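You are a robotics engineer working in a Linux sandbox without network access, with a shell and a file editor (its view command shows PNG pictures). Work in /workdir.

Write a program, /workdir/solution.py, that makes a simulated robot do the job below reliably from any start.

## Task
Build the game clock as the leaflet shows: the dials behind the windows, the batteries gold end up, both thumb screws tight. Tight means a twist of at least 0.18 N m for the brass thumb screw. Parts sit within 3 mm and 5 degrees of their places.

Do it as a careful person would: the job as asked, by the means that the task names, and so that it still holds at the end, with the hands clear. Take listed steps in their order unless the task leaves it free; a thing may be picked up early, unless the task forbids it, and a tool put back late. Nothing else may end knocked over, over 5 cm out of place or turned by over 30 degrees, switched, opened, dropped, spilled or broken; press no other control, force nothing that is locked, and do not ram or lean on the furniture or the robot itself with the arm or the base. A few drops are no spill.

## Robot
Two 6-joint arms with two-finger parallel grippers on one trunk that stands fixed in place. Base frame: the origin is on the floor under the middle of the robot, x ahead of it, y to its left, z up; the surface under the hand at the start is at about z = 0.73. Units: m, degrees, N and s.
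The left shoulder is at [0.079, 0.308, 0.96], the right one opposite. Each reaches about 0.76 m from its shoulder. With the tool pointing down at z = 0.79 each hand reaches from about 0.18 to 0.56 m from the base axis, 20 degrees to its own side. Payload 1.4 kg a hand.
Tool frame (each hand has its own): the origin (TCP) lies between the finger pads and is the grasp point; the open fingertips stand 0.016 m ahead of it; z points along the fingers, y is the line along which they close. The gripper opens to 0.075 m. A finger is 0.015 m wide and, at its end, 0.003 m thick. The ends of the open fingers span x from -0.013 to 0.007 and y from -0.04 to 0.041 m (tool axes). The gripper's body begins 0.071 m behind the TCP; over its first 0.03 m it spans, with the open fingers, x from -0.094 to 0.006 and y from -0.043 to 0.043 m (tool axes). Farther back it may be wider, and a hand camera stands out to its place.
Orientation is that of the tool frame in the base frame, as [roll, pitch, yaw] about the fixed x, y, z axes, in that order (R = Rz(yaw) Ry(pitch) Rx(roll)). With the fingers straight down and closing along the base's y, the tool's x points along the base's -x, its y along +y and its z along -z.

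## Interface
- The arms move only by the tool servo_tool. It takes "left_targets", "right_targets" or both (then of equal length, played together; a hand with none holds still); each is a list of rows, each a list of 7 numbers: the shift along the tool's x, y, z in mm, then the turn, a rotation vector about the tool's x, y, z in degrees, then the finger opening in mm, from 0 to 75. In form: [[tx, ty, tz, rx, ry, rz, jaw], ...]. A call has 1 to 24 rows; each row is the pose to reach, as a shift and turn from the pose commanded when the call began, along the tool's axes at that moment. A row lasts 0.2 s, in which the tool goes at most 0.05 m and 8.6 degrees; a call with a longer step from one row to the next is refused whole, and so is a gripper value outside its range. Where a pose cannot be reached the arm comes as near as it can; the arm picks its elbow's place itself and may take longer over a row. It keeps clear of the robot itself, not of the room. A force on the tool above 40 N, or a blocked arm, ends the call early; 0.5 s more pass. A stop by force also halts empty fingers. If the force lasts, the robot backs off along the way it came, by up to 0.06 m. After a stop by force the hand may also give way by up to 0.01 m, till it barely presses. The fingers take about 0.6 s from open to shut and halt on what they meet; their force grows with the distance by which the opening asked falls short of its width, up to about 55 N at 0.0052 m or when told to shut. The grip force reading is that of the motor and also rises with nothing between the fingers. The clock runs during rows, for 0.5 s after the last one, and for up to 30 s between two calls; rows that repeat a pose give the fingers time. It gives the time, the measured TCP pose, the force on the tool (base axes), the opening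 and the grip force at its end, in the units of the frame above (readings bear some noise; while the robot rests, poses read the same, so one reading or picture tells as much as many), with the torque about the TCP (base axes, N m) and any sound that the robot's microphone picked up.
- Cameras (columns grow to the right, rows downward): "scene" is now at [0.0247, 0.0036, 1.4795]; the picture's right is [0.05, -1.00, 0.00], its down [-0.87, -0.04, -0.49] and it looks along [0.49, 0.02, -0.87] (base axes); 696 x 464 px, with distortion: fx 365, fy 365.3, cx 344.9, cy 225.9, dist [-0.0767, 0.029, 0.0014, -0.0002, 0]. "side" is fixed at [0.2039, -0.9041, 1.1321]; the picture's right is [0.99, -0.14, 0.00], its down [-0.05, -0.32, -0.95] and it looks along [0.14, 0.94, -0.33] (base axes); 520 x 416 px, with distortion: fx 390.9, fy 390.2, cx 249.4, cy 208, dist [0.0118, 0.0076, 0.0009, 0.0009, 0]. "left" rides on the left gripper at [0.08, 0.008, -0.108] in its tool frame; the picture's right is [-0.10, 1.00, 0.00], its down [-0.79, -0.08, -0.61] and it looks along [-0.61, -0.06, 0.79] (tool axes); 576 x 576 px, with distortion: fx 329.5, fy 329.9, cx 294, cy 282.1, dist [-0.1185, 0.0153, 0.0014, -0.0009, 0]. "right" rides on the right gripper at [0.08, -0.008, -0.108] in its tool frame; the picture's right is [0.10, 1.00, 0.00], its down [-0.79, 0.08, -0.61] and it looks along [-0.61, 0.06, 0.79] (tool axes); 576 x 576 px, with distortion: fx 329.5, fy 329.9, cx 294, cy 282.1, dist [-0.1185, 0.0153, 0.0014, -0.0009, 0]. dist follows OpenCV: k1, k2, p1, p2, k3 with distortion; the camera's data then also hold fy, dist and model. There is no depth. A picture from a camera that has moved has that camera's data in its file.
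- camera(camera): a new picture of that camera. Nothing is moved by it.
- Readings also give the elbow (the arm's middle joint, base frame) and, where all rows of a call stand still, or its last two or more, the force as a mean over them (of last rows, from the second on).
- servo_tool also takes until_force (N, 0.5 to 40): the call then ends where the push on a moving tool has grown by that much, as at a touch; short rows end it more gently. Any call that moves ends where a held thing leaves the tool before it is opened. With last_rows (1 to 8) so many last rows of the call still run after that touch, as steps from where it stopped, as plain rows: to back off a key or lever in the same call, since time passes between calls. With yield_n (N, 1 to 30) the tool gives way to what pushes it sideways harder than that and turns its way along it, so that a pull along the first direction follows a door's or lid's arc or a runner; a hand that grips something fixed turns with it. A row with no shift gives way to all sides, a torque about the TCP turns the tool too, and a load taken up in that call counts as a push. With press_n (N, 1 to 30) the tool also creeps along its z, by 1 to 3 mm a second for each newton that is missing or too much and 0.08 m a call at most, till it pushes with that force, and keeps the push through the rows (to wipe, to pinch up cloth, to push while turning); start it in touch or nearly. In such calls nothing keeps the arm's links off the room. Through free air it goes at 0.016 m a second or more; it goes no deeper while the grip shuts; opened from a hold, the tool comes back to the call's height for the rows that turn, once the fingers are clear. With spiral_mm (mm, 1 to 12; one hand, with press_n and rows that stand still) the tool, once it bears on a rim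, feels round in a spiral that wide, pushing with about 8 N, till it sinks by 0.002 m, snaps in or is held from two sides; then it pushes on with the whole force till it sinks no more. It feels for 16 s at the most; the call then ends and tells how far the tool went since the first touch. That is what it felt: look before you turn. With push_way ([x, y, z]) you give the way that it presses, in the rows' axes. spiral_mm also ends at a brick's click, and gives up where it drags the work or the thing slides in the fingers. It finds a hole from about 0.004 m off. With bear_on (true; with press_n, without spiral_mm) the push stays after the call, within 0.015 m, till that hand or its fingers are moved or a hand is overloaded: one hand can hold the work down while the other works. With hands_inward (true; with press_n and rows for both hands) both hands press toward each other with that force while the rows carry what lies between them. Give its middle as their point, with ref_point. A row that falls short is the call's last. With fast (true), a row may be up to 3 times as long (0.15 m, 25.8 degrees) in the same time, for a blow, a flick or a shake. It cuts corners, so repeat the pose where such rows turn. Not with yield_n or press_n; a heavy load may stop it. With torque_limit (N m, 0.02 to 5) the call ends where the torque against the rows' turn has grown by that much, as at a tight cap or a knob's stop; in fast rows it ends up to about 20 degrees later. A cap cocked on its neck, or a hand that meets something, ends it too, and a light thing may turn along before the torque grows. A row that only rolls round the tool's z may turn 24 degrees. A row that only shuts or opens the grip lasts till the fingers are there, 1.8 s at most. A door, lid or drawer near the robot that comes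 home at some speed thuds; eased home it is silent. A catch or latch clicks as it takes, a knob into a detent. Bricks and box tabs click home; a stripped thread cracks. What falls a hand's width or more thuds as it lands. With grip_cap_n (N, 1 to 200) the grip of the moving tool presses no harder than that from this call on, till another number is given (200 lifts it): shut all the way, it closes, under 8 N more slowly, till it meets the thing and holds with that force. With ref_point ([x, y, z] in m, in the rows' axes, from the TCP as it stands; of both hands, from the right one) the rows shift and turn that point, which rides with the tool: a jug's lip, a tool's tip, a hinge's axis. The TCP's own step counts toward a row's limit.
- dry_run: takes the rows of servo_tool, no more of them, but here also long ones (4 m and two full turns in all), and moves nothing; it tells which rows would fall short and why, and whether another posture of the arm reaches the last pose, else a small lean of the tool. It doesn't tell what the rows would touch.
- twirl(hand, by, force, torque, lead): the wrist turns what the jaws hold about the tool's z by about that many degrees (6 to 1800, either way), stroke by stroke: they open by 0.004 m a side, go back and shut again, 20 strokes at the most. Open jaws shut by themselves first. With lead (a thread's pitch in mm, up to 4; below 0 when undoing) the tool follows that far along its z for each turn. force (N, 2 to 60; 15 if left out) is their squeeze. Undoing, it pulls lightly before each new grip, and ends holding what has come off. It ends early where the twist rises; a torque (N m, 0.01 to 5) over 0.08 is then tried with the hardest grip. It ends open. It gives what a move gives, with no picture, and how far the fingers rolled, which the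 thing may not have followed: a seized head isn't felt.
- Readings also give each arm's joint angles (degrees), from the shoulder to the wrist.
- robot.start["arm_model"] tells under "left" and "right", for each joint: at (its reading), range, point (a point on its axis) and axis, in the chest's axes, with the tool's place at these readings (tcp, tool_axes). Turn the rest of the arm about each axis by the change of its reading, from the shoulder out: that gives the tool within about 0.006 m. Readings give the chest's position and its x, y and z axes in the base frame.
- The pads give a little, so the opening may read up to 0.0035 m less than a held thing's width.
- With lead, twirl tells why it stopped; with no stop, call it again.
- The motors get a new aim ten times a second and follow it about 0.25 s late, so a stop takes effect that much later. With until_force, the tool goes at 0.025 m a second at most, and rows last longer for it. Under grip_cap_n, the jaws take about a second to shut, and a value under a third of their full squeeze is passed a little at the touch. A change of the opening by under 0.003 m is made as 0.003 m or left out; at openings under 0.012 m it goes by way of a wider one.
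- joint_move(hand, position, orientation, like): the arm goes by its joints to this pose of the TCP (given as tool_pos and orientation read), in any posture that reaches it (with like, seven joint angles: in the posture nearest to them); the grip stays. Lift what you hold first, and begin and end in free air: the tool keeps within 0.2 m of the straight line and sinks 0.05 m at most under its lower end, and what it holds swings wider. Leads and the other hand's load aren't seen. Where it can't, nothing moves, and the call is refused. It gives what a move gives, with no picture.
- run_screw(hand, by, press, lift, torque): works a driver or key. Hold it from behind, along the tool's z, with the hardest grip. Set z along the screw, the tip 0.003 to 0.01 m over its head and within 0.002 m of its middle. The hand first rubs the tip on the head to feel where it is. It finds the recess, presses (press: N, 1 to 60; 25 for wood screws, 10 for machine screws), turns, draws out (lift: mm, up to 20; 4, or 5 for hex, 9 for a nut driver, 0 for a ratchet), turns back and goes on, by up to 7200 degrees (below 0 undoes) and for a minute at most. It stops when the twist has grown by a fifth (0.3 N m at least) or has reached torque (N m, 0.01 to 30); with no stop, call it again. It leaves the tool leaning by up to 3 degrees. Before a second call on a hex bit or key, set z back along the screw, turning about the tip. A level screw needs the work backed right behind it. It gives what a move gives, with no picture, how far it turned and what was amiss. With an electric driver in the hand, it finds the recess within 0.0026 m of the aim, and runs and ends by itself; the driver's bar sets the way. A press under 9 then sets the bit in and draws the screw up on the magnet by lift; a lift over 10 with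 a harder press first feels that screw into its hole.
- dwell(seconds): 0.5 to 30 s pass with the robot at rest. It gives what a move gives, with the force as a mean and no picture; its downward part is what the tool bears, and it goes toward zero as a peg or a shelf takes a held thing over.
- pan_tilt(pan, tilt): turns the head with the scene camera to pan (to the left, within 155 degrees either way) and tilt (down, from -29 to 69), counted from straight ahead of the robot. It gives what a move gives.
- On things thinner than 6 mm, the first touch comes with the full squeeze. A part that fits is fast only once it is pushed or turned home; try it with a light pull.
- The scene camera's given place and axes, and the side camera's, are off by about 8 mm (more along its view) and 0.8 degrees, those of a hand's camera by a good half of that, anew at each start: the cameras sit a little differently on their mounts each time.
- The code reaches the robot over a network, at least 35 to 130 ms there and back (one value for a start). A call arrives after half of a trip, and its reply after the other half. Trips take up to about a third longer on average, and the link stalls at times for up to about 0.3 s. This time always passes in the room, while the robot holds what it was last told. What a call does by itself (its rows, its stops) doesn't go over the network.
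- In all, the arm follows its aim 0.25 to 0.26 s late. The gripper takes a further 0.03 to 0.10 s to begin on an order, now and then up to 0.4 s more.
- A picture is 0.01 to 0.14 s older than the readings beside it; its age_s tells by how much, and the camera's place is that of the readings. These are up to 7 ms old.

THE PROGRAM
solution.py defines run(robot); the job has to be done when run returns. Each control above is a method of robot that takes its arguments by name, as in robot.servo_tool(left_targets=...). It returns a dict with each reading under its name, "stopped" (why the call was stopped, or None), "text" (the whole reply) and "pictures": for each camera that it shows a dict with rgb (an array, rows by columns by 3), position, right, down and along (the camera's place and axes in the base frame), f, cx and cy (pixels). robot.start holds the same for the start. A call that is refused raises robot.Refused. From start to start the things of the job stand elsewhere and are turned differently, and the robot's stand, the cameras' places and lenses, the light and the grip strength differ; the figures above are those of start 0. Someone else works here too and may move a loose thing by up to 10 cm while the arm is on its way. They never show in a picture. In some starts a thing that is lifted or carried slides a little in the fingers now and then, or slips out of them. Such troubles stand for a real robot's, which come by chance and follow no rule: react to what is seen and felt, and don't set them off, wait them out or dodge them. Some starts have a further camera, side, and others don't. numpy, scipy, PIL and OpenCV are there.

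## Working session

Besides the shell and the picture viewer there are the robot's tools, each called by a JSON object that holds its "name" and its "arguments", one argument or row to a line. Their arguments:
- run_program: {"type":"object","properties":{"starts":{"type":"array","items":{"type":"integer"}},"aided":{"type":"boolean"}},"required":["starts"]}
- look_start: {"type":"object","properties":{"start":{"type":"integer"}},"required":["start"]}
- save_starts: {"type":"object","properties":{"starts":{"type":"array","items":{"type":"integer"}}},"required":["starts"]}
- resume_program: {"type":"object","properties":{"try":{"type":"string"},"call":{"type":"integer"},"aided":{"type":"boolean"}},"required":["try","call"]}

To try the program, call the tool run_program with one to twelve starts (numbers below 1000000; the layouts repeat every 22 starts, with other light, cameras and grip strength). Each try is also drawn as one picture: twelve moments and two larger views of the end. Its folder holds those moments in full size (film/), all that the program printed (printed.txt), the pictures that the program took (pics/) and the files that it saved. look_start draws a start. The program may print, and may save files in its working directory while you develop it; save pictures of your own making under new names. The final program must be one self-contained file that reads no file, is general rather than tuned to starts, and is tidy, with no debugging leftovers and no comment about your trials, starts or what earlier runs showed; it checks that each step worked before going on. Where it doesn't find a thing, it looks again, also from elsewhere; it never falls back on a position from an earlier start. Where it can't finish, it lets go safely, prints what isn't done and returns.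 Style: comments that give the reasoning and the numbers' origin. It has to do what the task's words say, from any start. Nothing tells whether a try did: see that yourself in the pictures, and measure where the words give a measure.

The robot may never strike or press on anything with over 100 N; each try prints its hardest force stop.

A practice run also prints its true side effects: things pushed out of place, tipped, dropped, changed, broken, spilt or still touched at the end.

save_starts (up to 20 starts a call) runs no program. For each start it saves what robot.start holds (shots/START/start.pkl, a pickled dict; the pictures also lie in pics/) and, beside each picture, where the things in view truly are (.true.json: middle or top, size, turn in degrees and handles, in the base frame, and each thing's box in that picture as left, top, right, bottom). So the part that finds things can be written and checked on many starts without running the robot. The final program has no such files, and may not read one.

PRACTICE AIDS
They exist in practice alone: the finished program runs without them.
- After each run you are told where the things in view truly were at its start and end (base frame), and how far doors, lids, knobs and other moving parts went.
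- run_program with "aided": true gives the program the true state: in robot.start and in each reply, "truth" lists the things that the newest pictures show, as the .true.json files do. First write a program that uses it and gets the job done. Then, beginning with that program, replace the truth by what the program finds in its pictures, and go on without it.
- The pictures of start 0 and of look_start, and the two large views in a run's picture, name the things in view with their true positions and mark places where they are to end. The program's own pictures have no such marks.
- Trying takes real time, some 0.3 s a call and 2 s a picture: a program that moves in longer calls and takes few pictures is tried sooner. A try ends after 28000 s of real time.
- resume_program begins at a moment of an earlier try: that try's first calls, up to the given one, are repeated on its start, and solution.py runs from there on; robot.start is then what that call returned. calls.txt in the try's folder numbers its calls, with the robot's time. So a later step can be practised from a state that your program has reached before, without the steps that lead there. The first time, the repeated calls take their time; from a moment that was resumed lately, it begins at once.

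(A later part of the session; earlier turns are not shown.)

```bash
cd /workdir; cat src/60_motion.py; cat dev/mock.py dev/runner.py
```

```text
# ----------------------------------------------------------------------------- collisions

def shut_hand():
    """The hand as spheres (x, y, z, radius) in the tool frame, the fingers as points; and the
    side to which each moves when the hand opens."""
    points = []
    for z in np.array([16, 12, 8, 4, 0, -6, -12, -20, -28, -35, -46, -52, -62]) * MM:
        far, thick = finger(z)
        count = int((FINGER_NEAR - far) / (5 * MM if z > -0.015 else 10 * MM)) + 2
        points.append(grid(np.linspace(far, FINGER_NEAR, count), (-thick, -1e-6, 1e-6, thick), [z], [0]))
    # Body, motor, and the camera on its stalk; each a few mm larger than it is.
    body = grid(np.linspace(-82, -5, 5), np.linspace(-36, 36, 5), [-85], [17])
    rest = [(-44, 0, -110, 37), (-44, 0, -140, 37), (-44, 0, -166, 42), (-85, 0, -100, 17),
            (90, 0, -120, 25), (55, 0, -125, 18), (20, 0, -120, 20)]
    spheres = np.vstack(points + [body * MM, np.array(rest) * MM])
    return spheres[:, :3], spheres[:, 3], np.outer(np.sign(spheres[:, 1]) * (spheres[:, 3] == 0), Y)


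HAND, HAND_RADII, HAND_SIDES = shut_hand()


def hand_points(width):
    return HAND + np.multiply.outer(np.divide(width, 2), HAND_SIDES)


def arm_spheres(frames):
    """The motor that stands out from the wrist, then upper arm and forearm, as spheres:
    centres (..., n, 3) and radii."""
    joints = [F[..., :3, 3] for F in frames]
    share = np.linspace(0, 1, 6)[:, None]
    links = [joints[j][..., None, :] * (1 - share) + joints[j + 1][..., None, :] * share for j in (1, 2)]
    centres = np.concatenate([apply(frames[4], [(0.072, 0, 0)])] + links, -2)
    return centres, np.r_[0.042, np.tile(np.linspace(0.048, 0.056, 6), 2)]


def nearest(points, radii, scene, cap):
    """For each row of spheres (n, m, 3): its least distance from (shape, pose) pairs, up to cap."""
    least = np.full(len(points), cap)
    for shape, T in scene:
        rows, cols = np.nonzero(norm(points - apply(T, shape.middle)) < shape.radius + radii + cap)
        local = apply(inv(T), points[rows, cols])
        near = (np.abs(local - shape.middle) - (shape.high - shape.middle)).max(-1) < radii[cols] + cap
        np.minimum.at(least, rows[near], shape.distance(local[near]) - radii[cols[near]])
    return least


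# The slab that the arms stand on and their feet, as far out as dry_run finds the robot's body.
STAND = Shape([box("dark", (-300, 160), (-520, 520), (700, 905))]
              + both(lambda s: [rod("dark", 105, (905, 1000), (60, s * 300))]))


class Hand:
    """Moves one arm, and knows what is in its way."""
    # Friction holds each joint back by about this much; both ways are learnt as it moves.
    BAND = np.array([0.25, 0.8, 0.55, 0.5, 0.45, 0.35]) * DEG
    STIFFNESS = np.array([80, 80, 80, 30, 10, 10.0])  # N m / rad, from the sag under the case

    def __init__(self, robot, world, arm):
        self.robot, self.world, self.arm = robot, world, arm
        self.other = next(a for a in world.arms if a is not arm)
        self.lag = np.array([-self.BAND, self.BAND])
        self.jaw, self.load, self.home = arm.width, 0.0, arm.q.copy()
        self.span = 0.0  # the opening that was read when it gripped what it holds
        self.balks = 0  # how often that has failed to go into its seat since
        self.reply = robot.start
        self.sync()

    def held(self):
        return next(iter(self.world.children(self.arm)), None)

    def lost_hold(self):
        """The fingers have closed further, to under half: what they held is gone."""
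        return self.held() is not None and self.arm.width < self.span / 2

    # -- what is in the way

    def spheres(self, arm, q, width, carried=None):
        frames = arm.frames(q)
        load = apply(carried[1], carried[0].body) if carried else np.zeros((0, 3))
        centres, radii = arm_spheres(frames)
        points = apply(frames[-1], hand_points(width)), apply(frames[-1], load), centres
        return np.concatenate(points, -2), np.r_[HAND_RADII, np.zeros(len(load)), radii]

    def clearance(self, q, width=None, carried=None, scene=None, cap=0.03, alone=False):
        """The least distance from the surroundings, up to cap, at each of the postures q.

        carried: (shape, pose in the tool) of what the hand holds. scene: (shape, pose) pairs.
        alone: as if the other arm were parked.
        """
        world = self.world
        if scene is None:
            scene = world.obstacles()
        points, radii = self.spheres(self.arm, q, self.jaw if width is None else width, carried)
        height = points[..., 2] - TABLE - radii
        aside = np.maximum(world.ground.at(world.ground.free, points) - radii, height - 0.3)
        walls = world.ground.at(world.ground.room, points) - radii
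        # The fingertips may come as near to the table as a low part needs them to.
        least = np.minimum(np.min([height + 3 * MM * (radii == 0), aside, walls], (0, 2)),
                           nearest(points, radii, scene, cap))
        least = np.minimum(least, nearest(points[:, :-12:3], radii[:-12:3], [(STAND, np.eye(4))], cap))
        if carried:
            # A load stays above the table, in case it slips out.
            middle = apply(self.arm.tool(q) @ carried[1], carried[0].middle)
            least = np.minimum(least, np.maximum(world.ground.at(world.ground.inside, middle) / 2, 7 * MM))
        if not alone:
            theirs, sizes = self.spheres(self.other, self.other.q, self.other.width)
            # Every fifth point will do, with 15 mm to spare.
            a, b = (np.flatnonzero((r > 0) | (np.arange(len(r)) % 5 == 0)) for r in (radii, sizes))
            apart = norm(points[:, a, None] - theirs[b]) - radii[a, None] - sizes[b] - 0.015
            least = np.minimum(least, apart.min((1, 2)))
        return np.where(room(q) > 0, least, -1)

    def burden(self):
        thing = self.held()
        return thing and (thing.shape, thing.local)

    # -- moving

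    def take(self, reply):
        """Takes in the readings of a reply."""
        for arm in self.world.arms:
            before = arm.q
            arm.read(reply)
            self.world.moved(arm, norm(arm.q - before))
        self.reply = reply
        self.log("read", reply)  # DEV

    def command(self, q):
        """Commands a posture near by outright. Tells whether the robot took that.

        Rows count from the last command, which is never told; and the robot cuts a command
        short without a word where the arm is nearly stretched.
        """
        name, T = self.arm.name, chain(self.arm.base, q)[-1]
        angles = Rotation.from_matrix(T[:3, :3]).as_euler("xyz", degrees=True)
        try:
            self.take(self.robot.joint_move(hand=name, position=T[:3, 3].tolist(), orientation=angles.tolist(),
                                            like=list(self.reply[name + "_joint angles"])))
        except self.robot.Refused:
            say("  refused", __import__("sys").exc_info()[1])  # DEV
            return False
        self.aim = q
        return True

    def sync(self):
        """Commands the posture that is read or, close to the robot's body, one nearer to home."""
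        self.push = np.zeros(6)
        if not any(self.command(self.arm.q + share * (self.home - self.arm.q)) for share in (0, 0.05, 0.15, 0.4)):
            raise Trouble(f"the {self.arm.name} arm is stuck")

    def send(self, aims, **options):
        """Commands these joint angles in turn, a row each, as poses of the tool."""
        rows = [self.aim]
        for aim in aims:
            step = gap(*chain(self.arm.base, np.array([rows[-1], aim]))[-1])
            count = int(max(norm(step[:3]) / 0.04, norm(step[3:]) / (7.5 * DEG))) + 1
            rows += list(np.linspace(rows[-1], aim, count + 1)[1:])
        for first in range(0, len(rows) - 1, 24):
            part = np.array(rows[first:first + 25])
            poses = chain(self.arm.base, part)[-1]
            targets = np.c_[gap(poses[0], poses[1:]) / np.repeat((MM, DEG), 3),
                            np.full(len(part) - 1, min(self.jaw / MM, 75))]
            self.aim = part[-1]
            try:
                self.take(self.robot.servo_tool(**{self.arm.name + "_targets": targets.tolist()}, **options))
                reason = self.reply["stopped"] or "out of reach" * ("out of reach" in self.reply["text"])
            except self.robot.Refused as refusal:
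                reason = str(refusal)
            if reason:
                self.sync()
                raise Stopped(f"the {self.arm.name} arm was stopped: {reason}")

    def follow(self, path, free=True, **options):
        """Takes the motors along a path, aiming ahead by friction's lag and the load's sag.

        Returns how far the joints ended short. In free air the lags are corrected by that.
        """
        path, pushes, last = np.array(path), [], self.arm.q
        if room(path).min() < -DEG:
            raise Trouble(f"a move is out of the {self.arm.name} arm's reach")
        for q in path:
            self.push = np.clip(self.push + (q - last) / (0.1 * DEG), -1, 1)
            pushes.append(self.push)
            last = q
        frames = chain(self.arm.base, path)
        sag = levers(frames, frames[-1][:, :3, 3], -Z * self.load) / self.STIFFNESS
        lags = self.lag.mean(0) + np.array(pushes) * np.diff(self.lag, axis=0) / 2
        # The shoulder's friction grows with its load: by half of the usual for each 0.25 m.
        lags[:, 1] *= 0.3 + 0.6 * self.arm.lever(path)[:, 1]
        aims = path - sag + lags
        self.send(list(aims) + [aims[-1]], **options)
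        short = path[-1] - self.arm.q
        self.arm.side = np.where(np.abs(self.push) > 0.99, self.push, self.arm.side)
        if free:
            self.learn(short)
        self.log("follow", path[-1], self.aim, self.push, self.arm.q, self.load, free)  # DEV
        return short

    def learn(self, short, gain=0.35):
        self.lag += gain * np.clip(short, -DEG, DEG) * (np.outer((-1, 1), self.push) > 0.99)

    def grip(self, width):
        """Opens or shuts the fingers; the arm keeps its aim."""
        if abs(width - self.jaw) > 0.5 * MM:
            self.jaw = width
            self.send([self.aim] * 2)

    def straight(self, start, end, step=4 * MM):
        """Motor angles along a straight line of the tool, between two true poses."""
        way = gap(start, end)
        count = int(max(norm(way[:3]) / step, norm(way[3:]) / (step * 5))) + 1
        return self.arm.angles(start @ nudge(np.outer(np.arange(1, count + 1) / count, way)), self.arm.side)

    def glide(self, end, step=6 * MM, free=True):
        """Moves the tool straight to a true pose."""
        return self.follow(self.straight(self.arm.tool(), end, step), free)

    def raised(self, q, lift):
        """A posture with the hand about so much higher: straight up if possible, else by
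        leaning the upper arm back, which always is."""
        T = self.arm.tool(q)
        inward = unit((self.arm.base[:3, 3] - T[:3, 3]) * (1, 1, 0))
        for slant in (0, 0.5, 1):
            higher = self.arm.angles(shifted(T, lift * (Z + slant * inward)))
            if room(higher) > 2 * DEG:
                return higher
        return q - np.eye(6)[1] * lift / norm((T[:3, 3] - self.arm.base[:3, 3])[:2])

    def route(self, start, goal, carried):
        """Corner postures of a free way between two postures, or None.

        If it can, the way keeps 25 mm clear, except near its ends, where it may begin as tight
        as the ends themselves; and it passes above the tallest part (0.11 m), since someone
        may have moved one.
        """
        ends = self.clearance(np.array([start, goal]), carried=carried)
        tips = self.arm.tool(np.array([start, goal]))[:, :3, 3]
        known = {}

        def clear(a, b, floor, margin):
            q = np.linspace(a, b, int(np.abs(b - a).max() / (2.5 * DEG)) + 3)
            away = self.arm.tool(q)[:, None, :3, 3] - tips
            if ((away[..., 2] < 0.8 * norm(away[..., :2]) - 0.02).all(1) & (away[:, 0, 2] + tips[0, 2] < floor)).any():
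                return False
            if (key := a.tobytes() + b.tobytes()) not in known:
                known[key] = self.clearance(q, carried=carried)
            need = np.minimum((np.minimum(ends, 0.4 * margin) + 8 * margin * norm(away)).min(1), margin)
            return (known[key] > need - 2 * MM).all()

        lifts = (0, 0.04, 0.09, 0.14, 0.2)
        ups, downs = ([self.raised(q, lift) if lift else q for lift in lifts] for q in (start, goal))
        for rule in ((TABLE + 0.13, 0.025), (TABLE + 0.13, 0.012), (0, 0.012), (0, 0.006)):
            for i, j in sorted(np.ndindex(5, 5), key=lambda ij: sum(ij) + 0.1 * max(ij)):
                corners = [start, ups[i], downs[j], goal]
                if all(clear(*corners[k:k + 2], *rule) for k in (1, 0, 2)):
                    return corners[1 + (i == 0):3] + [goal] * (j > 0)
        return None

    def travel(self, goal):
        """Goes to a posture by a free way, easing into each corner."""
        if room(goal) < 0:
            raise Trouble(f"a place is out of the {self.arm.name} arm's reach")
        corners = self.route(self.arm.q, goal, self.burden())
        if corners is None:
            raise Trouble(f"the {self.arm.name} arm finds no free way")
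        path = [self.arm.q]
        for corner in corners:
            poses = self.arm.tool(np.linspace(path[-1], corner, 9))
            steps = gap(poses[:-1], poses[1:])
            pace = 0.6 if self.load > 3 else 1
            count = int(max(norm(steps[:, :3]).sum() / 0.03, norm(steps[:, 3:]).sum() / (6 * DEG)) / pace) + 3
            ease = np.interp(np.arange(1, count + 1), np.arange(count + 1), np.r_[0, np.cumsum(
                np.minimum(np.minimum(np.arange(1, count + 1), np.arange(count, 0, -1)), 3))])
            path += list(path[-1] + np.outer(ease / ease[-1], corner - path[-1]))
        self.follow(path[1:], free=False)
        before = self.arm.tool()  # DEV
        if not self.command(self.aim):
            self.sync()
        if norm(gap(before, self.arm.tool())[:3]) > 2 * MM: say("  anchor", gap(before, self.arm.tool()))  # DEV
        if np.abs(goal - self.arm.q).max() > 4 * DEG:
            self.sync()
            raise Trouble(f"the {self.arm.name} arm did not get where it was sent")

    def rise(self, lift):
        """Backs off upward, as the hand came."""
        self.follow(np.linspace(self.arm.q, self.raised(self.arm.q, lift), int(lift / 0.01) + 2)[1:], free=False)

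    def park(self):
        """Takes the arm out of the way: drawn in, high, and as far to its side as there is room.
        With a load it stays out over the table."""
        rests = np.array([(np.sign(self.arm.base[1, 3]) * aside, *bends, 0, 0) for aside in (45, 30, 15, 0)
                          for bends in [(0, 10, -25), (15, -5, -25)] * bool(self.held()) or [(-15, 5, -10)]]) * DEG
        rest = rests[np.argmax(np.minimum(self.clearance(rests, carried=self.burden(), alone=True), 0.028))]
        if np.abs(self.arm.q - rest).max() > 5 * DEG:
            self.travel(rest)

    def look(self):
        picture = self.robot.camera(camera=self.arm.name)["pictures"][self.arm.name]
        self.log("look", picture)  # DEV
        return self.world.digest(self.arm, picture)

    def log(self, *a):  # DEV
        pass  # DEV
"""mock.py run [checkpoint] : plays the job from a checkpoint with an ideal arm and perfect sight"""
from rr import *
import re
def ideal():
    def send(self,aims,**o):
        self.calls=getattr(self,'calls',0)+1+len(aims)//24;self.reply['time_s']+=.2*len(aims)+.6
        self.aim=aims[-1]
    def follow(self,path,free=True,**o):
        path=np.array(path)
        if room(path).min() < -DEG: raise Trouble("a move is out of reach")
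        send(self,list(path));self.arm.q=path[-1].copy();self.reply[self.arm.name+'_ft_torque']=[0,0,.5 if o.get('torque_limit') or len(path)==1 else 0]
        return np.zeros(6)
    def grip(self,w,**o):
        self.jaw=w;self.arm.width=w if w else getattr(self,'want',0)
    def look(self):
        w=self.world;w.pictures+=1
        for t in w.things: t.seen,t.hidden,t.belief=w.pictures,False,4
    Hand.send,Hand.follow,Hand.grip,Hand.look=send,follow,grip,look
    Hand.sync=lambda s:None;Hand.command=lambda s,q:True
    i0=Carry.__init__
    def init(s,w,m,t): i0(s,w,m,t);m.hand.want=m.width
    Carry.__init__=init
    t0=Twirl.__init__
    def tinit(s,*a): t0(s,*a);s.hand.want=.022
    Twirl.__init__=tinit
    Builder.seek=lambda s,seats:not s.missing(seats)
    Builder.PATIENCE=5
def restore(path):
    b,n=pickle.load(open(path,'rb'))
    for t in b.world.things: t.shape=SHAPES[t.kind]
    if not hasattr(b,'placed'): b.placed=b.world.case is not None and b.site is None
    old=b.seats;b.planner=Planner(b.world,b.hands);b.seats=b.planner.seats
    for s,o in zip(b.seats,old): s.thing,s.twist=o.thing,o.twist
    for h in b.hands: h.balks=getattr(h,'balks',0)
    return b
def cp(run,n=None):
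    d=glob.glob(f'/workdir/runs/{run}*')[0] if not os.path.isdir(f'/workdir/runs/{run}') else f'/workdir/runs/{run}'
    return d+'/c%d.pkl'%(n or min(int(re.findall(r'c(\d+).pkl',f)[0]) for f in glob.glob(d+'/c*.pkl')))
if __name__=='__main__':
    ideal();verbose='v' in sys.argv
    if not verbose:
        s0=sol.say;sol.say=lambda *a:None if str(a[0]).startswith('  ') else s0(*a)
    for r in [a for a in sys.argv[1:] if a!='v']:
        r,*n=r.split(':');b=restore(cp(r,*map(int,n)));t=time.time();print('#####',r,compare(b.world,int(r.split('start')[1]),False))
        for x in b.world.things: x.belief=max(x.belief,2)
        b.build();b.finish();print('cpu %.0f'%(time.time()-t))
import os; os.environ['OMP_NUM_THREADS']='1'; os.environ['OPENBLAS_NUM_THREADS']='1'
import sys; sys.path.insert(0,'/workdir/dev')
from rig import *
def run(robot): whole(robot)
```

```bash
cd /workdir; cat src/50_world.py
```

```text
# ---------------------------------------------------------------------------------- world

class Thing:
    """A part or a holder. Its pose counts from its parent: the base, an arm's tool or a thing."""

    def __init__(self, kind, slot, local):
        self.kind, self.shape, self.slots = kind, SHAPES[kind], slice(slot, slot + 6)
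        self.local, self.parent = local, None
        self.belief = 0  # grows with each sighting, falls when it is missed in plain view
        self.facing = 0  # evidence that it is not turned end for end
        self.seen = -1  # the number of the last picture that showed it
        self.hidden = False  # the last picture could not tell
        self.play = None  # how it may have slid in the fingers or stuck above its seat (covariance)
        self.failures = []  # poses of the tool in which it could not be gripped

    def pose(self):
        if self.parent is None:
            return self.local
        return (self.parent.tool() if isinstance(self.parent, Arm) else self.parent.pose()) @ self.local

    def place(self, parent, T):
        self.parent, self.local, self.play = parent, np.eye(4), None
        self.local = inv(self.pose()) @ T

    def root(self):
        """The arm that carries it, by itself or on something else; None if it stands."""
        return self.parent.root() if isinstance(self.parent, Thing) else self.parent

    def middle(self):
        return apply(self.pose(), self.shape.middle)


class Fit:
    """A shape fitted to a picture, with its pose in the camera; see View.align and View.check."""

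    def __init__(self, *results):
        self.motion, self.matrix, self.vector, self.support, self.marks = results[:5]
        self.agree, self.spill, self.share = results[5:]
        self.pose = self.score = None


# Scores of fits run up to 1: one that needs no second thought, one that will do for a new
# thing, and one that will do for a thing where it was expected.
SURE, FRESH, GOOD = 0.8, 0.72, 0.62
UNIQUE = ("case", "closed case", "top", "pane holder")


class World:
    """All that is known: a Kalman filter over the arms' errors and the things' poses."""
    ROOM = 40  # things, with some to spare for false ones

    def __init__(self, start):
        self.arms = [Arm("left", 0, start), Arm("right", 36, start)]
        self.things, self.pictures = [], 0
        self.case = None  # the one that is built on, once that is settled
        self.sought = set(SHAPES) - {"closed case"}  # the kinds that may lie on the table
        self.P = np.diag(np.r_[Arm.DOUBT, Arm.DOUBT, np.zeros(6 * self.ROOM)] ** 2)
        self.ground, self.rng = Ground(self.arms), np.random.default_rng(0)

    # -- the filter

    def sway(self, owner, camera=False):
        """The motion of a tool, a camera or a thing, in base axes, for each error."""
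        M = np.zeros((6, len(self.P)))
        if isinstance(owner, Arm):
            M[:, owner.slots] = owner.sway(camera)
        elif owner is not None:
            M = self.sway(owner.parent)
            M[:, owner.slots] += adjoint(owner.pose())
        return M

    def update(self, H, matrix, vector):
        """Takes in information (matrix, vector) on the motion H @ errors."""
        PH = self.P @ H.T
        gain = PH @ np.linalg.inv(np.eye(len(H)) + matrix @ H @ PH)
        change = gain @ vector
        self.P -= gain @ matrix @ PH.T
        self.P = (self.P + self.P.T) / 2
        for arm in self.arms:
            arm.errors += change[arm.slots].reshape(6, 6)
        for thing in self.things:
            thing.local = thing.local @ nudge(change[thing.slots])

    def moved(self, arm, travel):
        """Forgets an arm's drift after so much joint travel; it holds for about 30 degrees."""
        keep = np.exp(-travel / (30 * DEG))
        drift = np.arange(18, 24) + arm.slots.start
        arm.errors[3] *= keep
        self.P[drift] *= keep
        self.P[:, drift] *= keep
        self.P[drift, drift] += (1 - keep ** 2) * Arm.DOUBT[18:24] ** 2

    def doubt(self, thing, covariance, frame=None):
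        """A covariance of motions in this frame, or about a thing's middle, in the thing's axes."""
        A = adjoint(inv(thing.pose()) @ (pose(p=thing.middle()) if frame is None else frame))
        return A @ covariance @ A.T

    def unsettle(self, thing, covariance, frame=None):
        self.P[thing.slots, thing.slots] += self.doubt(thing, covariance, frame)

    def attach(self, thing, parent):
        """Gives a thing a new parent where it is, and carries the errors over."""
        T = thing.pose()
        H = adjoint(inv(T)) @ (self.sway(thing) - self.sway(parent))
        self.P[thing.slots] = H @ self.P
        self.P[:, thing.slots] = self.P @ H.T
        thing.place(parent, T)

    def reset(self, thing, T, covariance, parent=None, frame=None):
        """Starts a thing's estimate anew at pose T."""
        thing.place(parent, T)
        self.P[thing.slots] = self.P[:, thing.slots] = 0
        self.unsettle(thing, covariance, frame)

    def add(self, kind, T, covariance, parent=None):
        used = {thing.slots.start for thing in self.things}
        thing = Thing(kind, min(set(range(72, len(self.P), 6)) - used), T)
        self.things.append(thing)
        self.reset(thing, T, covariance, parent)
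        return thing

    def forget(self, thing):
        for child in self.children(thing):
            self.forget(child)
        self.things.remove(thing)

    def children(self, parent):
        return [thing for thing in self.things if thing.parent is parent]

    def named(self, *kinds):
        return sorted((t for t in self.things if t.kind in kinds), key=lambda t: -t.belief)

    def obstacles(self, *without):
        """(shape, pose) of everything that is not in a hand."""
        return [(t.shape, t.pose()) for t in self.things if t.root() not in without + tuple(self.arms)
                and t not in without and t.parent not in without]

    # -- pictures

    def scene(self, arm, without=None):
        """What can hide something from an arm's camera, in that camera's axes."""
        back = inv(arm.camera())
        return [(t.shape, back @ t.pose()) for t in self.things if t is not without and t.kind != "pane"]

    def other_arm(self, arm):
        """The pixels that the other arm covers in this arm's picture."""
        other = next(a for a in self.arms if a is not arm)
        frames = other.frames()
        centres, radii = arm_spheres(frames)
        seen = apply(inv(arm.camera()), np.vstack([apply(frames[-1], hand_points(other.width)), centres]))
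        mask, pixels = np.zeros(arm.lens.size[::-1], np.uint8), arm.lens.project(seen)
        sizes = (np.r_[HAND_RADII, radii] + 3 * MM) * arm.lens.f[0] / np.maximum(seen[:, 2], 0.02)
        for pixel, size in zip(pixels[seen[:, 2] > 0.02], sizes[seen[:, 2] > 0.02]):
            cv2.circle(mask, pixel.round().astype(int).tolist(), int(size) + 1, 1, -1)
        return mask > 0

    def gauge(self, arm, view):
        """Finds the camera's place on its mount from the fingertips, when table is behind them."""
        T = inv(arm.eye())
        if sum(abs(width - arm.width) < 0.02 for width in arm.gauged) >= 2 or self.children(arm):
            return
        pixels = arm.lens.project(apply(T, arm.finger_marks(T)[0]))
        behind = lookup(view.colours, pixels[:, None] + grid((-20, 0, 20), (-25, -10)))
        if np.mean(behind == COLOURS.index("table")) < 0.65 or \
                np.mean(np.isin(behind, (COLOURS.index("table"), COLOURS.index("dark")))) < 0.97:
            return
        H = adjoint(inv(arm.tool())) @ (self.sway(arm) - self.sway(arm, True))
        found = view.align(arm.finger_marks, T, H @ self.P @ H.T + spread(0.05, 0.02), self.rng)
        if found and found[3] > 0.8:
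            self.update(H, *found[1:3])
            arm.gauged.append(arm.width)

    def trial(self, arm, view, shape, T, prior, others, certain=False):
        """Fits a shape near pose T (base frame) to a picture. None if the picture can't tell.

        Unless it is certain what the thing is, more of its colour beside it speaks against it.
        If it is certain, a close view of a corner is as good as a far view of most of it.
        """
        T = inv(arm.camera()) @ T
        found = view.align(lambda at: view.marks(shape, at, others), T, prior, self.rng)
        if found is None:
            return None
        fit = Fit(*found, *view.check(shape, T @ nudge(found[0]), others))
        fit.pose = T @ nudge(fit.motion)
        fit.share = max(fit.share, min(fit.marks / 200, 0.7) * (certain and shape.radius > 0.1))
        fit.score = fit.support - 2 * max(fit.spill - 0.02, 0) * (not certain) - max(0.55 - fit.agree, 0)
        fit.score -= max(fit.motion @ np.linalg.solve(prior, fit.motion) - 20, 0) / 40
        return fit

    def relation(self, arm, thing):
        """The motion of a thing against an arm's camera, in its own axes, for each error."""
        return adjoint(inv(thing.pose())) @ (self.sway(thing) - self.sway(arm, True))

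    def sight(self, arm, view, thing, extra=0):
        H = self.relation(arm, thing)
        fit = self.trial(arm, view, thing.shape, thing.pose(), H @ self.P @ H.T + spread(0.05, 0.02) + extra,
                         self.scene(arm, thing), thing.parent is not None or thing is self.case)
        self.note(arm, view, thing.kind, fit, "old")  # DEV
        return fit

    def second_sight(self, arm, view, thing):
        """Seeks a thing that fits badly farther off, as far as its play goes."""
        fit = self.sight(arm, view, thing)
        if fit and fit.score <= SURE and thing.play is not None:
            wider = self.sight(arm, view, thing, thing.play)
            if wider and wider.share > 0.3 and wider.score > max(fit.score + 0.1, GOOD):
                self.P[thing.slots, thing.slots] += thing.play
                return wider
        return fit

    def accept(self, arm, thing, fit):
        """Takes in a fit's edges, unless they contradict what has been learnt since it began."""
        H, now = self.relation(arm, thing), gap(thing.pose(), arm.camera() @ fit.pose)
        vector = fit.vector + fit.matrix @ (now - fit.motion)
        prior = H @ self.P @ H.T + spread(0.05, 0.02)
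        motion = np.linalg.solve(fit.matrix + np.linalg.inv(prior), vector)
        if motion @ np.linalg.solve(prior, motion) + (motion - now) @ fit.matrix @ (motion - now) > 40:
            return False
        self.update(H, fit.matrix, vector)
        thing.seen, thing.belief = self.pictures, min(thing.belief + 1, 4)
        return True

    def turn_over(self, arm, view, case):
        """The case fits its outline either way round; its windows and wells tell which is right."""
        others = self.scene(arm, case)
        for sign, turned in ((1, np.eye(4)), (-1, HALF_TURN)):
            T = inv(arm.camera()) @ case.pose() @ turned
            points, across, step, plain = view.marks(case.shape, T, others)
            x, y, z = points.T / MM
            # The windows' rims, and the wells and the edge of the block that they are in.
            own = (y < -36.5) | (np.abs(z - 74) < 0.5) & (y > 5) & (y < 28) & (np.abs(x) > 12)
            if own.any():
                pixels, normals, _ = view.slopes(T, points[own], across[own])
                strength = view.crossings(pixels, normals, step[own], plain[own], 1.5)[1].max(1)
                case.facing += sign * np.sum(strength - 0.25) / 20
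        if case.facing < 0:
            case.facing *= -1
            self.flip(case)

    def slacks(self, kind, T, view, blob):
        """The doubts about a new thing's pose, each with its handicap. It lies flat on the
        table, or else it leans or stands on another thing that it touches."""
        tilt = 2 if kind == "screw" else 0.3 if kind in ROUND else 0.1
        yield 0, spread((30, 30, 0.15 + tilt / 5), (tilt, tilt, 10))
        points = apply(T, SHAPES[kind].body)
        beside = lookup(view.labels, blob[::len(blob) // 300 + 1, None] + grid((-4, 4), (-4, 4)))
        if kind in PINCHES and kind != "case" and (np.mean(beside == COLOURS.index("pine")) > 0.03 or any(
                t.shape.distance(apply(inv(t.pose()), points)).min() < 3 * MM
                for t in self.children(None) if t.kind != kind and t.shape.radius > 0.04)):
            yield 0.12, spread((30, 30, 6), (12, 12, 10))

    def unexplained(self, arm, view, margin=3):
        """A picture's labels without the things that are known to be there."""
        labels = view.labels.copy()
        for thing in self.things:
            if thing.kind != "pane" and (thing.seen == self.pictures or thing.root() or thing.hidden):
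                labels[view.outline(thing.shape, inv(arm.camera()) @ thing.pose(), margin)] = UNSEEN
        return labels

    def blobs(self, arm, labels, colour):
        """The pixels of each patch of a colour that has a part's size and stands on the table."""
        mask = cv2.morphologyEx((labels == COLOURS.index(colour)).astype(np.uint8), cv2.MORPH_OPEN, np.ones((2, 2)))
        count, blobs, boxes, _ = cv2.connectedComponentsWithStats(mask)
        for i in 1 + np.argsort(-boxes[1:count, 4])[:10]:
            left, top, width, height, area = boxes[i]
            window = np.s_[max(top - 6, 0):top + height + 6, max(left - 6, 0):left + width + 6]
            inside = (blobs[window] == i).astype(np.uint8)
            rim = labels[window][cv2.dilate(inside, np.ones((11, 11))) > cv2.dilate(inside, np.ones((5, 5)))]
            # Pictures of the parts on the leaflet have white all round; a tab has its movement.
            ground = np.isin(rim, [COLOURS.index(c) for c in ("table", "dark")[:1 + (colour == "red")]])
            blob = np.argwhere(inside)[:, ::-1] + (window[1].start, window[0].start)
            way = arm.camera()[:3, :3] @ arm.lens.rays(blob.mean(0))[0]
            depth = (TABLE + 0.03 - arm.camera()[2, 3]) / min(way[2], -1e-3)
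            size = area * (depth / arm.lens.f[0] / MM) ** 2
            if area >= 14 and ground.mean() > 0.12 and depth * norm(way) < 0.75 and \
                    SIZES[colour][0] < size < SIZES[colour][1]:
                yield blob

    def discover(self, arm, view, colour, doubtful):
        """Tries the kinds that this colour stands for on each blob that nothing explains.

        doubtful: the fits of known things that were only fair; a new guess has to beat them.
        """
        kinds = [kind for kind in SIGNS[colour] if kind in self.sought]
        labels = self.unexplained(arm, view)
        for blob in self.blobs(arm, labels, colour) if kinds else ():
            if np.mean(lookup(labels, blob) == UNSEEN) > 0.5:
                continue
            # The usual way of lying comes first, unless another fits clearly better.
            guesses = sorted(((score * (0.85 if n else 1), T, kind, n)
                              for kind in kinds for n, rest in enumerate(RESTING[kind])
                              for score, T in view.guess(kind, rest, colour, blob, labels, arm.camera(), self.rng)),
                             key=lambda guess: -guess[0])
            best = None
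            for score, T, kind, lie in guesses[:4]:
                if score < max(0.3 * len(blob), 0.7 * guesses[0][0]):
                    break
                shape = SHAPES[kind]
                rivals = [t for t in self.children(None) if t.seen < self.pictures and t.kind in SIGNS[colour]
                          and norm(t.middle() - apply(T, shape.middle)) < 0.025 + 0.3 * shape.radius
                          and (t is not self.case or t.kind == kind)]
                others = [(t.shape, inv(arm.camera()) @ t.pose()) for t in self.things
                          if t.kind != "pane" and t not in rivals and t.parent not in rivals]
                for handicap, slack in self.slacks(kind, T, view, blob):
                    fit = self.trial(arm, view, shape, T, self.pinned(arm, shape, T, slack), others)
                    self.note(arm, view, kind, fit, f"new{lie} {handicap}")  # DEV
                    if fit and fit.share > (0.75 if colour == "pine" else 0.4) and \
                            not self.collides(shape, arm.camera() @ fit.pose):
                        fit.score -= handicap + 0.08 * (lie > 0) + 0.3 * max(0.9 - fit.share, 0)
                        if best is None or fit.score > best[0].score:
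                            best = fit, kind, T, slack, rivals
            if best and best[0].score > max([FRESH] + [doubtful[t].score + 0.05 for t in best[4] if t in doubtful]):
                thing = self.admit(arm, *best)
                labels[view.outline(thing.shape, inv(arm.camera()) @ thing.pose(), 3)] = UNSEEN

    def pinned(self, arm, shape, T, slack):
        """The doubt about a guess, in its own axes: its blob fixes it across the line of sight."""
        middle, slots = apply(T, shape.middle), np.s_[arm.slots, arm.slots]
        A, H = adjoint(inv(T) @ pose(p=middle)), adjoint(inv(T)) @ arm.sway(True)
        sideways = adjoint(inv(pose(swing(Z, middle - arm.camera()[:3, 3]), middle)) @ T)[:2]
        sideways /= 2 * MM + 0.04 * shape.radius
        return np.linalg.inv(np.linalg.inv(A @ slack @ A.T + H @ self.P[slots] @ H.T) + sideways.T @ sideways)

    def collides(self, shape, T):
        inner = apply(T, shape.skin - shape.normal * 3 * MM)
        return any(np.mean(t.shape.distance(apply(inv(t.pose()), inner)) < 0) > 0.15
                   for t in self.things if t.seen == self.pictures)

    def admit(self, arm, fit, kind, T, slack, rivals):
        """Takes in a new sighting. If that kind is missed near by, it is the same thing, moved."""
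        gone = [t for t in self.children(None) if t.seen < self.pictures and t.kind == kind and
                (kind in UNIQUE or not t.hidden) and norm(t.middle() - apply(T, SHAPES[kind].middle)) < 0.13]
        thing = next((t for t in rivals + gone if t.kind == kind), None)
        if thing is None:
            if len(self.things) > self.ROOM - 3:
                self.forget(min(self.children(None), key=lambda t: t.belief))
            thing = self.add(kind, T, slack)
            if kind == "pane holder" and "pane" in self.sought:
                # The pane stands 15 mm deep in the slot, which leaves it a little play.
                self.add("pane", shifted(T, 5 * MM * Z), spread((0.6, 0.6, 0.1), (0.8, 0.8, 0.2)), thing)
        else:
            backward = T[:3, 0] @ thing.pose()[:3, 0] < 0
            self.reset(thing, T, slack)
        self.accept(arm, thing, fit)
        if thing in rivals + gone and backward and kind in UNIQUE:
            self.flip(thing)
        for rival in rivals:
            if rival is not thing:
                self.forget(rival)
        return thing

    def flip(self, thing):
        """Turns a thing's estimate end for end."""
        A = adjoint(HALF_TURN)
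        thing.local = thing.local @ HALF_TURN
        self.P[thing.slots] = A @ self.P[thing.slots]
        self.P[:, thing.slots] = self.P[:, thing.slots] @ A.T

    def digest(self, arm, picture):
        """Takes in a picture of an arm's camera, made where the arm now stands."""
        self.pictures += 1
        view = View(picture, arm.lens)
        self.gauge(arm, view)
        view.hide(arm.mask(arm.width, 3 if arm.gauged else 18) | self.other_arm(arm))
        if self.case and not self.case.root():
            # The work on the case pushes it about.
            self.case.play = self.doubt(self.case, spread((6, 6, 0), (0, 0, 3)))
        # What shows whole and plainly fixes the camera first; the rest is then sought closely.
        doubtful = {}
        for first in (True, False):
            for thing in sorted(self.things, key=lambda t: (t.kind == "pane", -t.shape.radius)):
                if thing.seen < self.pictures and (first or thing in doubtful):
                    fit = self.sight(arm, view, thing) if first else self.second_sight(arm, view, thing)
                    thing.hidden = fit is None or fit.share < 0.5
                    if fit:
                        # The case is not left in doubt, as the parts in it are sought from it.
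                        plain = fit.share > (0.75 if first else 0.15) and fit.score > SURE
                        plain |= not first and thing is self.case and fit.share > 0.4 and fit.score > GOOD
                        if not (plain and self.accept(arm, thing, fit)):
                            doubtful[thing] = fit
        for colour in SIGNS:
            self.discover(arm, view, colour, doubtful)
        for thing, fit in doubtful.items():
            if thing in self.things and thing.seen < self.pictures:
                if fit.share > 0.4 and fit.score > GOOD:
                    self.accept(arm, thing, fit)
                elif fit.share > 0.6 and fit.agree < 0.2 and fit.support < 0.65 and (
                        not isinstance(thing.parent, Thing) or thing.parent.seen == self.pictures):
                    thing.belief = max(thing.belief - 2, 0)
        for thing in self.named("case"):
            if thing.seen == self.pictures and not self.children(thing):
                self.turn_over(arm, view, thing)
        for thing in self.children(None):
            if thing.belief <= 0 and thing is not self.case:
                self.forget(thing)
        self.ground.record(self.unexplained(arm, view, 5), arm.lens, arm.camera(),
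                           [t for t in self.children(None) if t.seen == self.pictures])
        return view

    def note(self, *a):  # DEV
        pass  # DEV
```

```bash
cd /workdir; cat src/70_grips.py src/35_parts.py; cat dev/rig.py
```

```text
# ------------------------------------------------------------------------ grips and seats

# Where each kind may be pinched: a point on it (mm), the line of closing, the width there (mm)
# and what speaks against that place. The later ones serve when a part has fallen over.
PINCHES = {
    "case": [((0, 0, 86), X, 12, 0), ((0, 33, 97), Y, 6, 1), ((0, -33, 97), Y, 6, 1)],
    "pane": [((x, 0, 79), Y, 3, abs(x) / 100) for x in (-74, -40, 0, 40, 74)],
    "movement": [((0, 10, 70.5), X, 13.8, 0), ((0, 10, 70.5), Y, 9.8, 0.3), ((0, 0, 54), Y, 29.6, 1),
                 ((-22, 0, 54), Y, 29.6, 1), ((22, 0, 54), Y, 29.6, 1), ((0, 0, 32), X, 64, 2)],
    "battery": [((0, 0, 44), Y, 13.6, 0), ((0, 0, 25), Y, 13.6, 1)],
    "rocker": [((x, 0, z), line, width, abs(x) / 60) for x in (-36, -18, 18, 36)
               for z, line, width in ((5, Y, 12.2), (4, Z, 8))],
    "top": [((0, 0, 19), Y, 13, 0), ((0, 0, 19), X, 34, 0.3)],
    "black plunger": [((0, 0, 34), Y, 23.8, 0)],
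    "white plunger": [((0, 0, 34), Y, 23.8, 0)],
    "screw": [((0, 0, 26), Y, 23.6, 0)],
}
PAD = 12 * MM  # the point of the tool's z, 4 mm behind the fingertips, that goes to a pinch
WIDE, NARROW = 16 * MM, 7 * MM  # how much wider than the part the fingers come and leave


class Grips:
    """All grips of a kind: the tool's pose on the part, the width, and a cost; and the pose and
    the opening with which the tool comes to it.

    The pane often stands too far out for fingers that are square to it. Fingers that come
    askew turn it, with its light holder, as they shut; 30 degrees would be out of place.
    """

    def __init__(self, kind):
        rows = []
        skews = np.array([0, -11, 11, -22, 22] if kind == "pane" else [0]) * DEG
        for point, line, width, cost in PINCHES[kind]:
            point, width = np.array(point) * MM, width * MM
            # A round part looks the same from the other side, so one side will do for it.
            for y in (line,) if kind in ROUND else (line, -line):
                z = -Z if line is not Z else Y
                for tilt, back, skew in grid(np.arange(-18, 18) * 10 * DEG, np.array([0, 2.5]) * MM, skews):
                    T = pose(np.c_[np.cross(y, z), y, z] @ about(Y, tilt)) @ pose(p=-(PAD + back) * Z)
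                    rows.append((shifted(T, point), width, cost + back / (5 * MM) + abs(skew) / (7 * DEG),
                                 pose(about(Z, skew), point) @ T, width + WIDE + 0.04 * abs(skew)))
        tool, width, cost, approach, opening = map(np.array, zip(*rows))
        free = np.min([nearest(apply(T, hand_points(w)), HAND_RADII, [(SHAPES[kind], np.eye(4))], 2 * MM)
                       for T, w in ((tool, width + NARROW), (approach, opening))], 0) > MM
        if kind == "battery":
            # The camera, which sits about here in the tool, should see how it leans in the fingers.
            cost += angle_between(tool[:, :3, :3] @ (0.08, 0, -0.12), Z) < END_ON
        self.tool, self.width, self.cost, self.approach, self.opening = (
            a[free] for a in (tool, width, cost, approach, opening))


def workable(tools):
    """Grips that can come and go straight up: closing about level, fingers not level."""
    return (np.abs(tools[..., 2, 1]) < 0.4) & (tools[..., 2, 2] < -0.3)


class Seat:
    """A part's place in the case, and heights of its foot on the way there (mm): inside, where
    it can only slide on down; mouth, where it meets the tight opening; over, clear of all."""

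    def __init__(self, kind, x, y, z, inside, mouth, over):
        self.kind, self.local, self.thing = kind, pose(p=np.array([x, y, z]) * MM), None
        self.inside, self.mouth, self.over = ((height - z) * MM for height in (inside, mouth, over))
        self.poses = alike(kind, self.local)
        self.drop = self.cost = None
        self.failures = []  # the moves to it that went wrong
        self.twist = 0.0  # of a screw, as measured (N m)

    def misfit(self, case, thing):
        """How far a thing is from this seat: shift and turn in the case's axes."""
        return gap(self.local, like(self.kind, inv(case.pose()) @ thing.pose(), self.local))

    def holds(self, case, thing):
        """Whether a thing is seen to sit here. Pictures are good to about 3 mm, and a thing that
        is held up stands too high or leans."""
        off = self.misfit(case, thing)
        return thing.belief > 0 and norm(off[:2]) < 5 * MM and off[2] < 4 * MM and norm(off[3:]) < 5 * DEG

    def fill(self, world, thing):
        """Takes a thing as sitting here, until a picture shows it otherwise."""
        world.reset(thing, world.case.pose() @ self.local, spread((0.5, 0.5, 1), 0.7), world.case)
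        thing.play, thing.belief, self.thing = world.doubt(thing, spread((3, 3, 5), 5)), 2, thing

    def prepare(self, grips, scene):
        """How far above the seat each grip has to let go, so that the fingers clear the scene."""
        tools = self.poses[:, None] @ grips.tool
        widths = np.broadcast_to(grips.width + NARROW, tools.shape[:2])
        self.drop = np.full(tools.shape[:2], np.inf)
        left = workable(tools) & (np.abs(tools[..., 2, 1]) < 0.01)
        for drop in np.linspace(0, self.inside, int(self.inside / (3 * MM)) + 2):
            points = apply(shifted(tools[left], drop * Z), hand_points(widths[left]))
            free = nearest(points, HAND_RADII, scene, 3 * MM) > 2 * MM
            self.drop[left] = np.where(free, drop, np.inf)
            left[left] = ~free
        self.cost = self.drop / 0.03 + (angle_between(tools[..., :3, 2], -Z) / (45 * DEG)) ** 2


def seats(grips):
    """The leaflet's steps 2 to 6. Seen from the windows, -x is on the left."""
    steps = [Seat("pane", 0, -28, 12, 50, 104, 112),
             *both(lambda s: [Seat("movement", s * 43, -10, 16, 40, 74, 112)]),
             Seat("rocker", 0, 0, 92, 97.5, 102, 112),
             *both(lambda s: [Seat("battery", s * 43, 19.3, 46, 67, 74, 112)]),
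             Seat("top", 0, 0, 98, 101, 104, 116),
             Seat("black plunger", -43, 0, 100, 108, 118.7, 134),
             Seat("white plunger", 43, 0, 100, 108, 118.7, 134),
             *both(lambda s: [Seat("screw", s * 95, 0, 101.5, 105, 110.4, 122)])]
    for i, seat in enumerate(steps):
        seat.prepare(grips[seat.kind], [(SHAPES["case"], np.eye(4))] + [(SHAPES[s.kind], s.local) for s in steps[:i]])
    return steps
# ---------------------------------------------------------------------------------- parts
# Drawings in mm, measured in close pictures. Each part stands upright on z = 0, with x along
# it; windows and dials face -y.

def both(make):
    return make(-1) + make(1)


def plunger(colour):
    """The head's rims are rounded, so its outline shows a little smaller than it is."""
    return [rod(colour, 11.8, (27, 38.5)), rod("steel", 3.6, (0, 27))]


def windows():
    return both(lambda s: [rod("bezel", 30.5, (-37, -36), (s * 43, 48.2), 1),
                           disc("steel", 27.6, -37, (s * 43, 48.2), 1)])


def fittings(level):
    """Handle, bushes and screw holes on the top's face, which lies at this level. The brass
    shows its colour only from above; its sides mirror the wood."""
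    return [box("steel", (-16.5, 16.5), (-6.5, 6.5), (level, level + 16.4)),
            box("brass", (-16.5, 16.5), (-6.5, 6.5), (level + 16.4, level + 16.6))] + both(
        lambda s: [rod("steel", 8.1, (level, level + 8.1), (s * 43, 0)),
                   rod("brass", 8.1, (level + 8.1, level + 8.3), (s * 43, 0)),
                   disc("hole", 4, level + 8.3, (s * 43, 0)), disc("hole", 3.6, level, (s * 95, 0))])


DRAWINGS = {
    "case": [box("wood", (-82, 82), (-36, -30), (2, 104)), box("wood", (-82, 82), (30, 36), (2, 104)),
             box("dark", (-82, 82), (-30, 30), (2.5, 16)), box("dark", (-82, 82), (5.5, 30), (16, 74)),
             box("dark", (-10.4, 10.4), (-26, 5.5), (16, 74)), box("dark", (-6, 6), (-26, 30), (74, 92)),
             rod("steel", 1.7, (92, 102))] + windows()
    + both(lambda s: [box("wood", (s * 82, s * 108), (-36, 36), (2, 104)),
                      box("dark", (s * 75.6, s * 82), (-26, 5.5), (16, 74)),
                      box("dark", (-6, 6), (s * 7, s * 9.3), (92, 96.5)),
                      disc("brass", 5.7, 104, (s * 95, 0)), disc("hole", 2.7, 104.1, (s * 95, 0)),
                      disc("hole", 7.3, 74, (s * 43, 19.3))]),
    "closed case": [box("wood", (-108, 108), (-36, 36), (2, 110.4))] + windows() + fittings(110.4),
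    "pane": [box("glass", (-81, 81), (-1.5, 1.5), (0, 86))],
    "movement": [box("dark", (-32, 32), (-14.6, 14.8), (0, 64)),
                 box("white", (-32, 32), (-14.8, -14.6), (0, 64)), box("red", (-6.9, 6.9), (5, 14.8), (64, 76))],
    "battery": [rod("blue", 6.8, (0, 34.7)), rod("brass", 6.8, (34.7, 48.7)), rod("white", 2.6, (48.7, 50))],
    "rocker": [box("orange", (-55, 55), (-6.1, 6.1), (0, 8)), disc("hole", 2.2, 8), disc("hole", 2.2, 0)],
    "top": [box("wood", (-108, 108), (-36, 36), (6, 12.4))] + fittings(12.4)
    + both(lambda s: [box("wood", (s * 72, s * 80), (-28, 28), (0, 6))]),
    "black plunger": plunger("dark"),
    "white plunger": plunger("white"),
    "screw": [rod("brass", 11.8, (21, 31)), rod("brass", 6.7, (16, 21)), rod("thread", 2.4, (0, 16))],
    "holder": [box("pine", (-80, 80), (-25, 25), (0, 22))],
    "rocker rest": [box("pine", (-50, 50), (-20, 20), (0, 2))]
    + both(lambda s: [box("pine", (s * 36, s * 44), (-20, 20), (2, 12))]),
    "pane holder": [box("pine", (-95, 95), (-25, 25), (0, 20)),
                    box("slot", (-82, 82), (-2, 2), (19.9, 20.1), solid=False)],
}
SHAPES = {kind: Shape(pieces) for kind, pieces in DRAWINGS.items()}
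ROUND = ("battery", "black plunger", "white plunger", "screw")
HALF_TURN = pose(about(Z, np.pi))

# The colour by which each kind is first noticed, large and sure kinds before small ones.
SIGNS = {"wood": ("case", "closed case", "top"), "pine": ("pane holder", "holder", "rocker rest"),
         "red": ("movement",), "orange": ("rocker",), "blue": ("battery",), "brass": ("screw", "battery"),
         "white": ("white plunger",), "dark": ("black plunger",)}

# How things can lie: turned about their x and y by so many degrees. A screw or a plunger on
# its side leans on its head's rim and on its tip.
LIES = {"movement": ((0, 0), (90, 0), (-90, 0), (0, 90), (0, -90)),
        "battery": ((0, 0), (90, 0)), "rocker": ((0, 0), (90, 0)),
        "black plunger": ((0, 0), (74, 0), (180, 0)), "white plunger": ((0, 0), (74, 0), (180, 0)),
        "screw": ((66, 0), (90, 0), (180, 0))}


def alike(kind, T):
    """The poses in which a part at T is just the same."""
    if kind in ROUND:
        # Counted from the one whose y is level, the line along which a lying part is gripped.
        level = T @ pose(about(Z, np.arctan2(T[2, 1], T[2, 0]) * (abs(T[2, 2]) < 0.999)))
        return level @ pose(about(Z, np.arange(24) * 15 * DEG))
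    if kind == "rocker":
        over = pose(about(X, np.pi), 8 * MM * Z)
        return T @ np.array([np.eye(4), HALF_TURN, over, HALF_TURN @ over])
    return T @ np.array([np.eye(4), HALF_TURN][:1 + (kind in ("pane", "top"))])


def like(kind, T, wanted):
    """Of the poses that are like T, the one that is turned most nearly as the wanted one."""
    if kind in ROUND:
        return pose(swing(wanted[:3, 2], T[:3, 2]) @ wanted[:3, :3], T[:3, 3])
    poses = alike(kind, T)
    return poses[norm(gap(poses, wanted)[:, 3:]).argmin()]


def resting(kind, lie):
    """The pose of a part that lies so on z = 0, with its middle over the origin."""
    shape, R = SHAPES[kind], about(Y, lie[1] * DEG) @ about(X, lie[0] * DEG)
    lowest = (shape.body @ R[2]).min() if any(lie) else 0
    return pose(R, -(R @ shape.middle) * (1, 1, 0) - lowest * Z)


RESTING = {kind: [resting(kind, lie) for lie in LIES.get(kind, [(0, 0)])] for kind in SHAPES}

# The least and the most that a blob of such a colour covers (square mm).
SIZES = {"wood": (3000, 90000), "pine": (1200, 50000), "red": (40, 900), "orange": (300, 4000),
         "blue": (30, 1800), "brass": (120, 1600), "white": (180, 1800), "dark": (180, 1800)}
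"""development wrapper: logs everything for replay, saves checkpoints for resume_program"""
import sys,pickle,time,cv2,numpy as np,traceback,glob,os
sys.path.insert(0,'/workdir/dev')
import sol
from sol import *
np.set_printoptions(precision=2,suppress=True,linewidth=200)
LOG=open('rec.pkl','wb')
def rec(*a): pickle.dump(a,LOG);LOG.flush()
def hlog(self,what,*a):
    if what=='read': rec('read',{k:v for k,v in a[0].items() if k!='pictures'})
    elif what=='look':
        p=dict(a[0]);p['rgb']=cv2.imencode('.png',p['rgb'])[1];rec('look',self.arm.name,p,[x.side.copy() for x in self.world.arms],pickle.dumps((self.world.arms,self.world.things,self.world.P[:72+6*26,:72+6*26].astype(float),self.world.pictures,self.world.case,self.world.sought)))
    else: rec(what,self.arm.name,*a)
Hand.log=hlog
class Counted:
    def __init__(s,robot,n=0): s.robot,s.n,s.start,s.Refused=robot,n,robot.start,robot.Refused
    def __getattr__(s,k):
        def f(**kw):
            s.n+=1;return getattr(s.robot,k)(**kw)
        return f
def checkpoint(b,name):
    r=b.hands[0].robot
    for h in b.hands: h.robot=None;h.reply={k:v for k,v in h.reply.items() if k!='pictures'}
    pickle.dump((b,r.n),open('c%d.pkl'%r.n,'wb'));print('== %s | call %d look %d t %.0f cpu %.0f'%(name,r.n,b.world.pictures,b.active.reply['time_s'],time.process_time()))
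    for h in b.hands: h.robot=r
Builder.mark=checkpoint
def restore(robot,path):
    b,n=pickle.load(open(path,'rb'));r=Counted(robot,n) if robot else None
    for h in b.hands: h.robot=r
    for t in b.world.things: t.shape=SHAPES[t.kind]
    if not hasattr(b,'placed'): b.placed=b.world.case is not None and b.site is None
    old=b.seats;b.planner=Planner(b.world,b.hands);b.seats=b.planner.seats
    for s,o in zip(b.seats,old): s.thing,s.twist=o.thing,o.twist
    for h in b.hands: h.balks=getattr(h,'balks',0)
    return b
def begin(robot):
    rec('start',robot.start)
    return Builder(Counted(robot))
def inventory(b):
    for t in b.world.things:
        T=t.pose();print('  ',t.kind,t.belief,np.round(t.middle()*1000),'yaw %.0f tilt %.0f'%(np.arctan2(T[1,0],T[0,0])/DEG,angle_between(T[:3,2],Z)/DEG))
def quiet(f):
    def g(*a):
        out=sys.stdout;sys.stdout=open('log.txt','w',buffering=1)
        try: f(*a)
        except Exception: traceback.print_exc(file=sys.stdout);print('CRASH')
        sys.stdout=out;L=open('log.txt').read().splitlines();T={}
        for l in L:
            if l.startswith(('Trouble','Giving','The ','CRASH')): T[l[:90]]=T.get(l[:90],0)+1
        print(' | '.join('%dx %s'%(n,l.replace('Trouble: ','')) for l,n in T.items())[:600])
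    return g
@quiet
def whole(robot):
    b=begin(robot);b.attempt(b.survey);inventory(b);b.build();b.finish();checkpoint(b,'end')
@quiet
def onward(robot,path):
    b=restore(robot,path);b.build();b.finish();checkpoint(b,'end')
```

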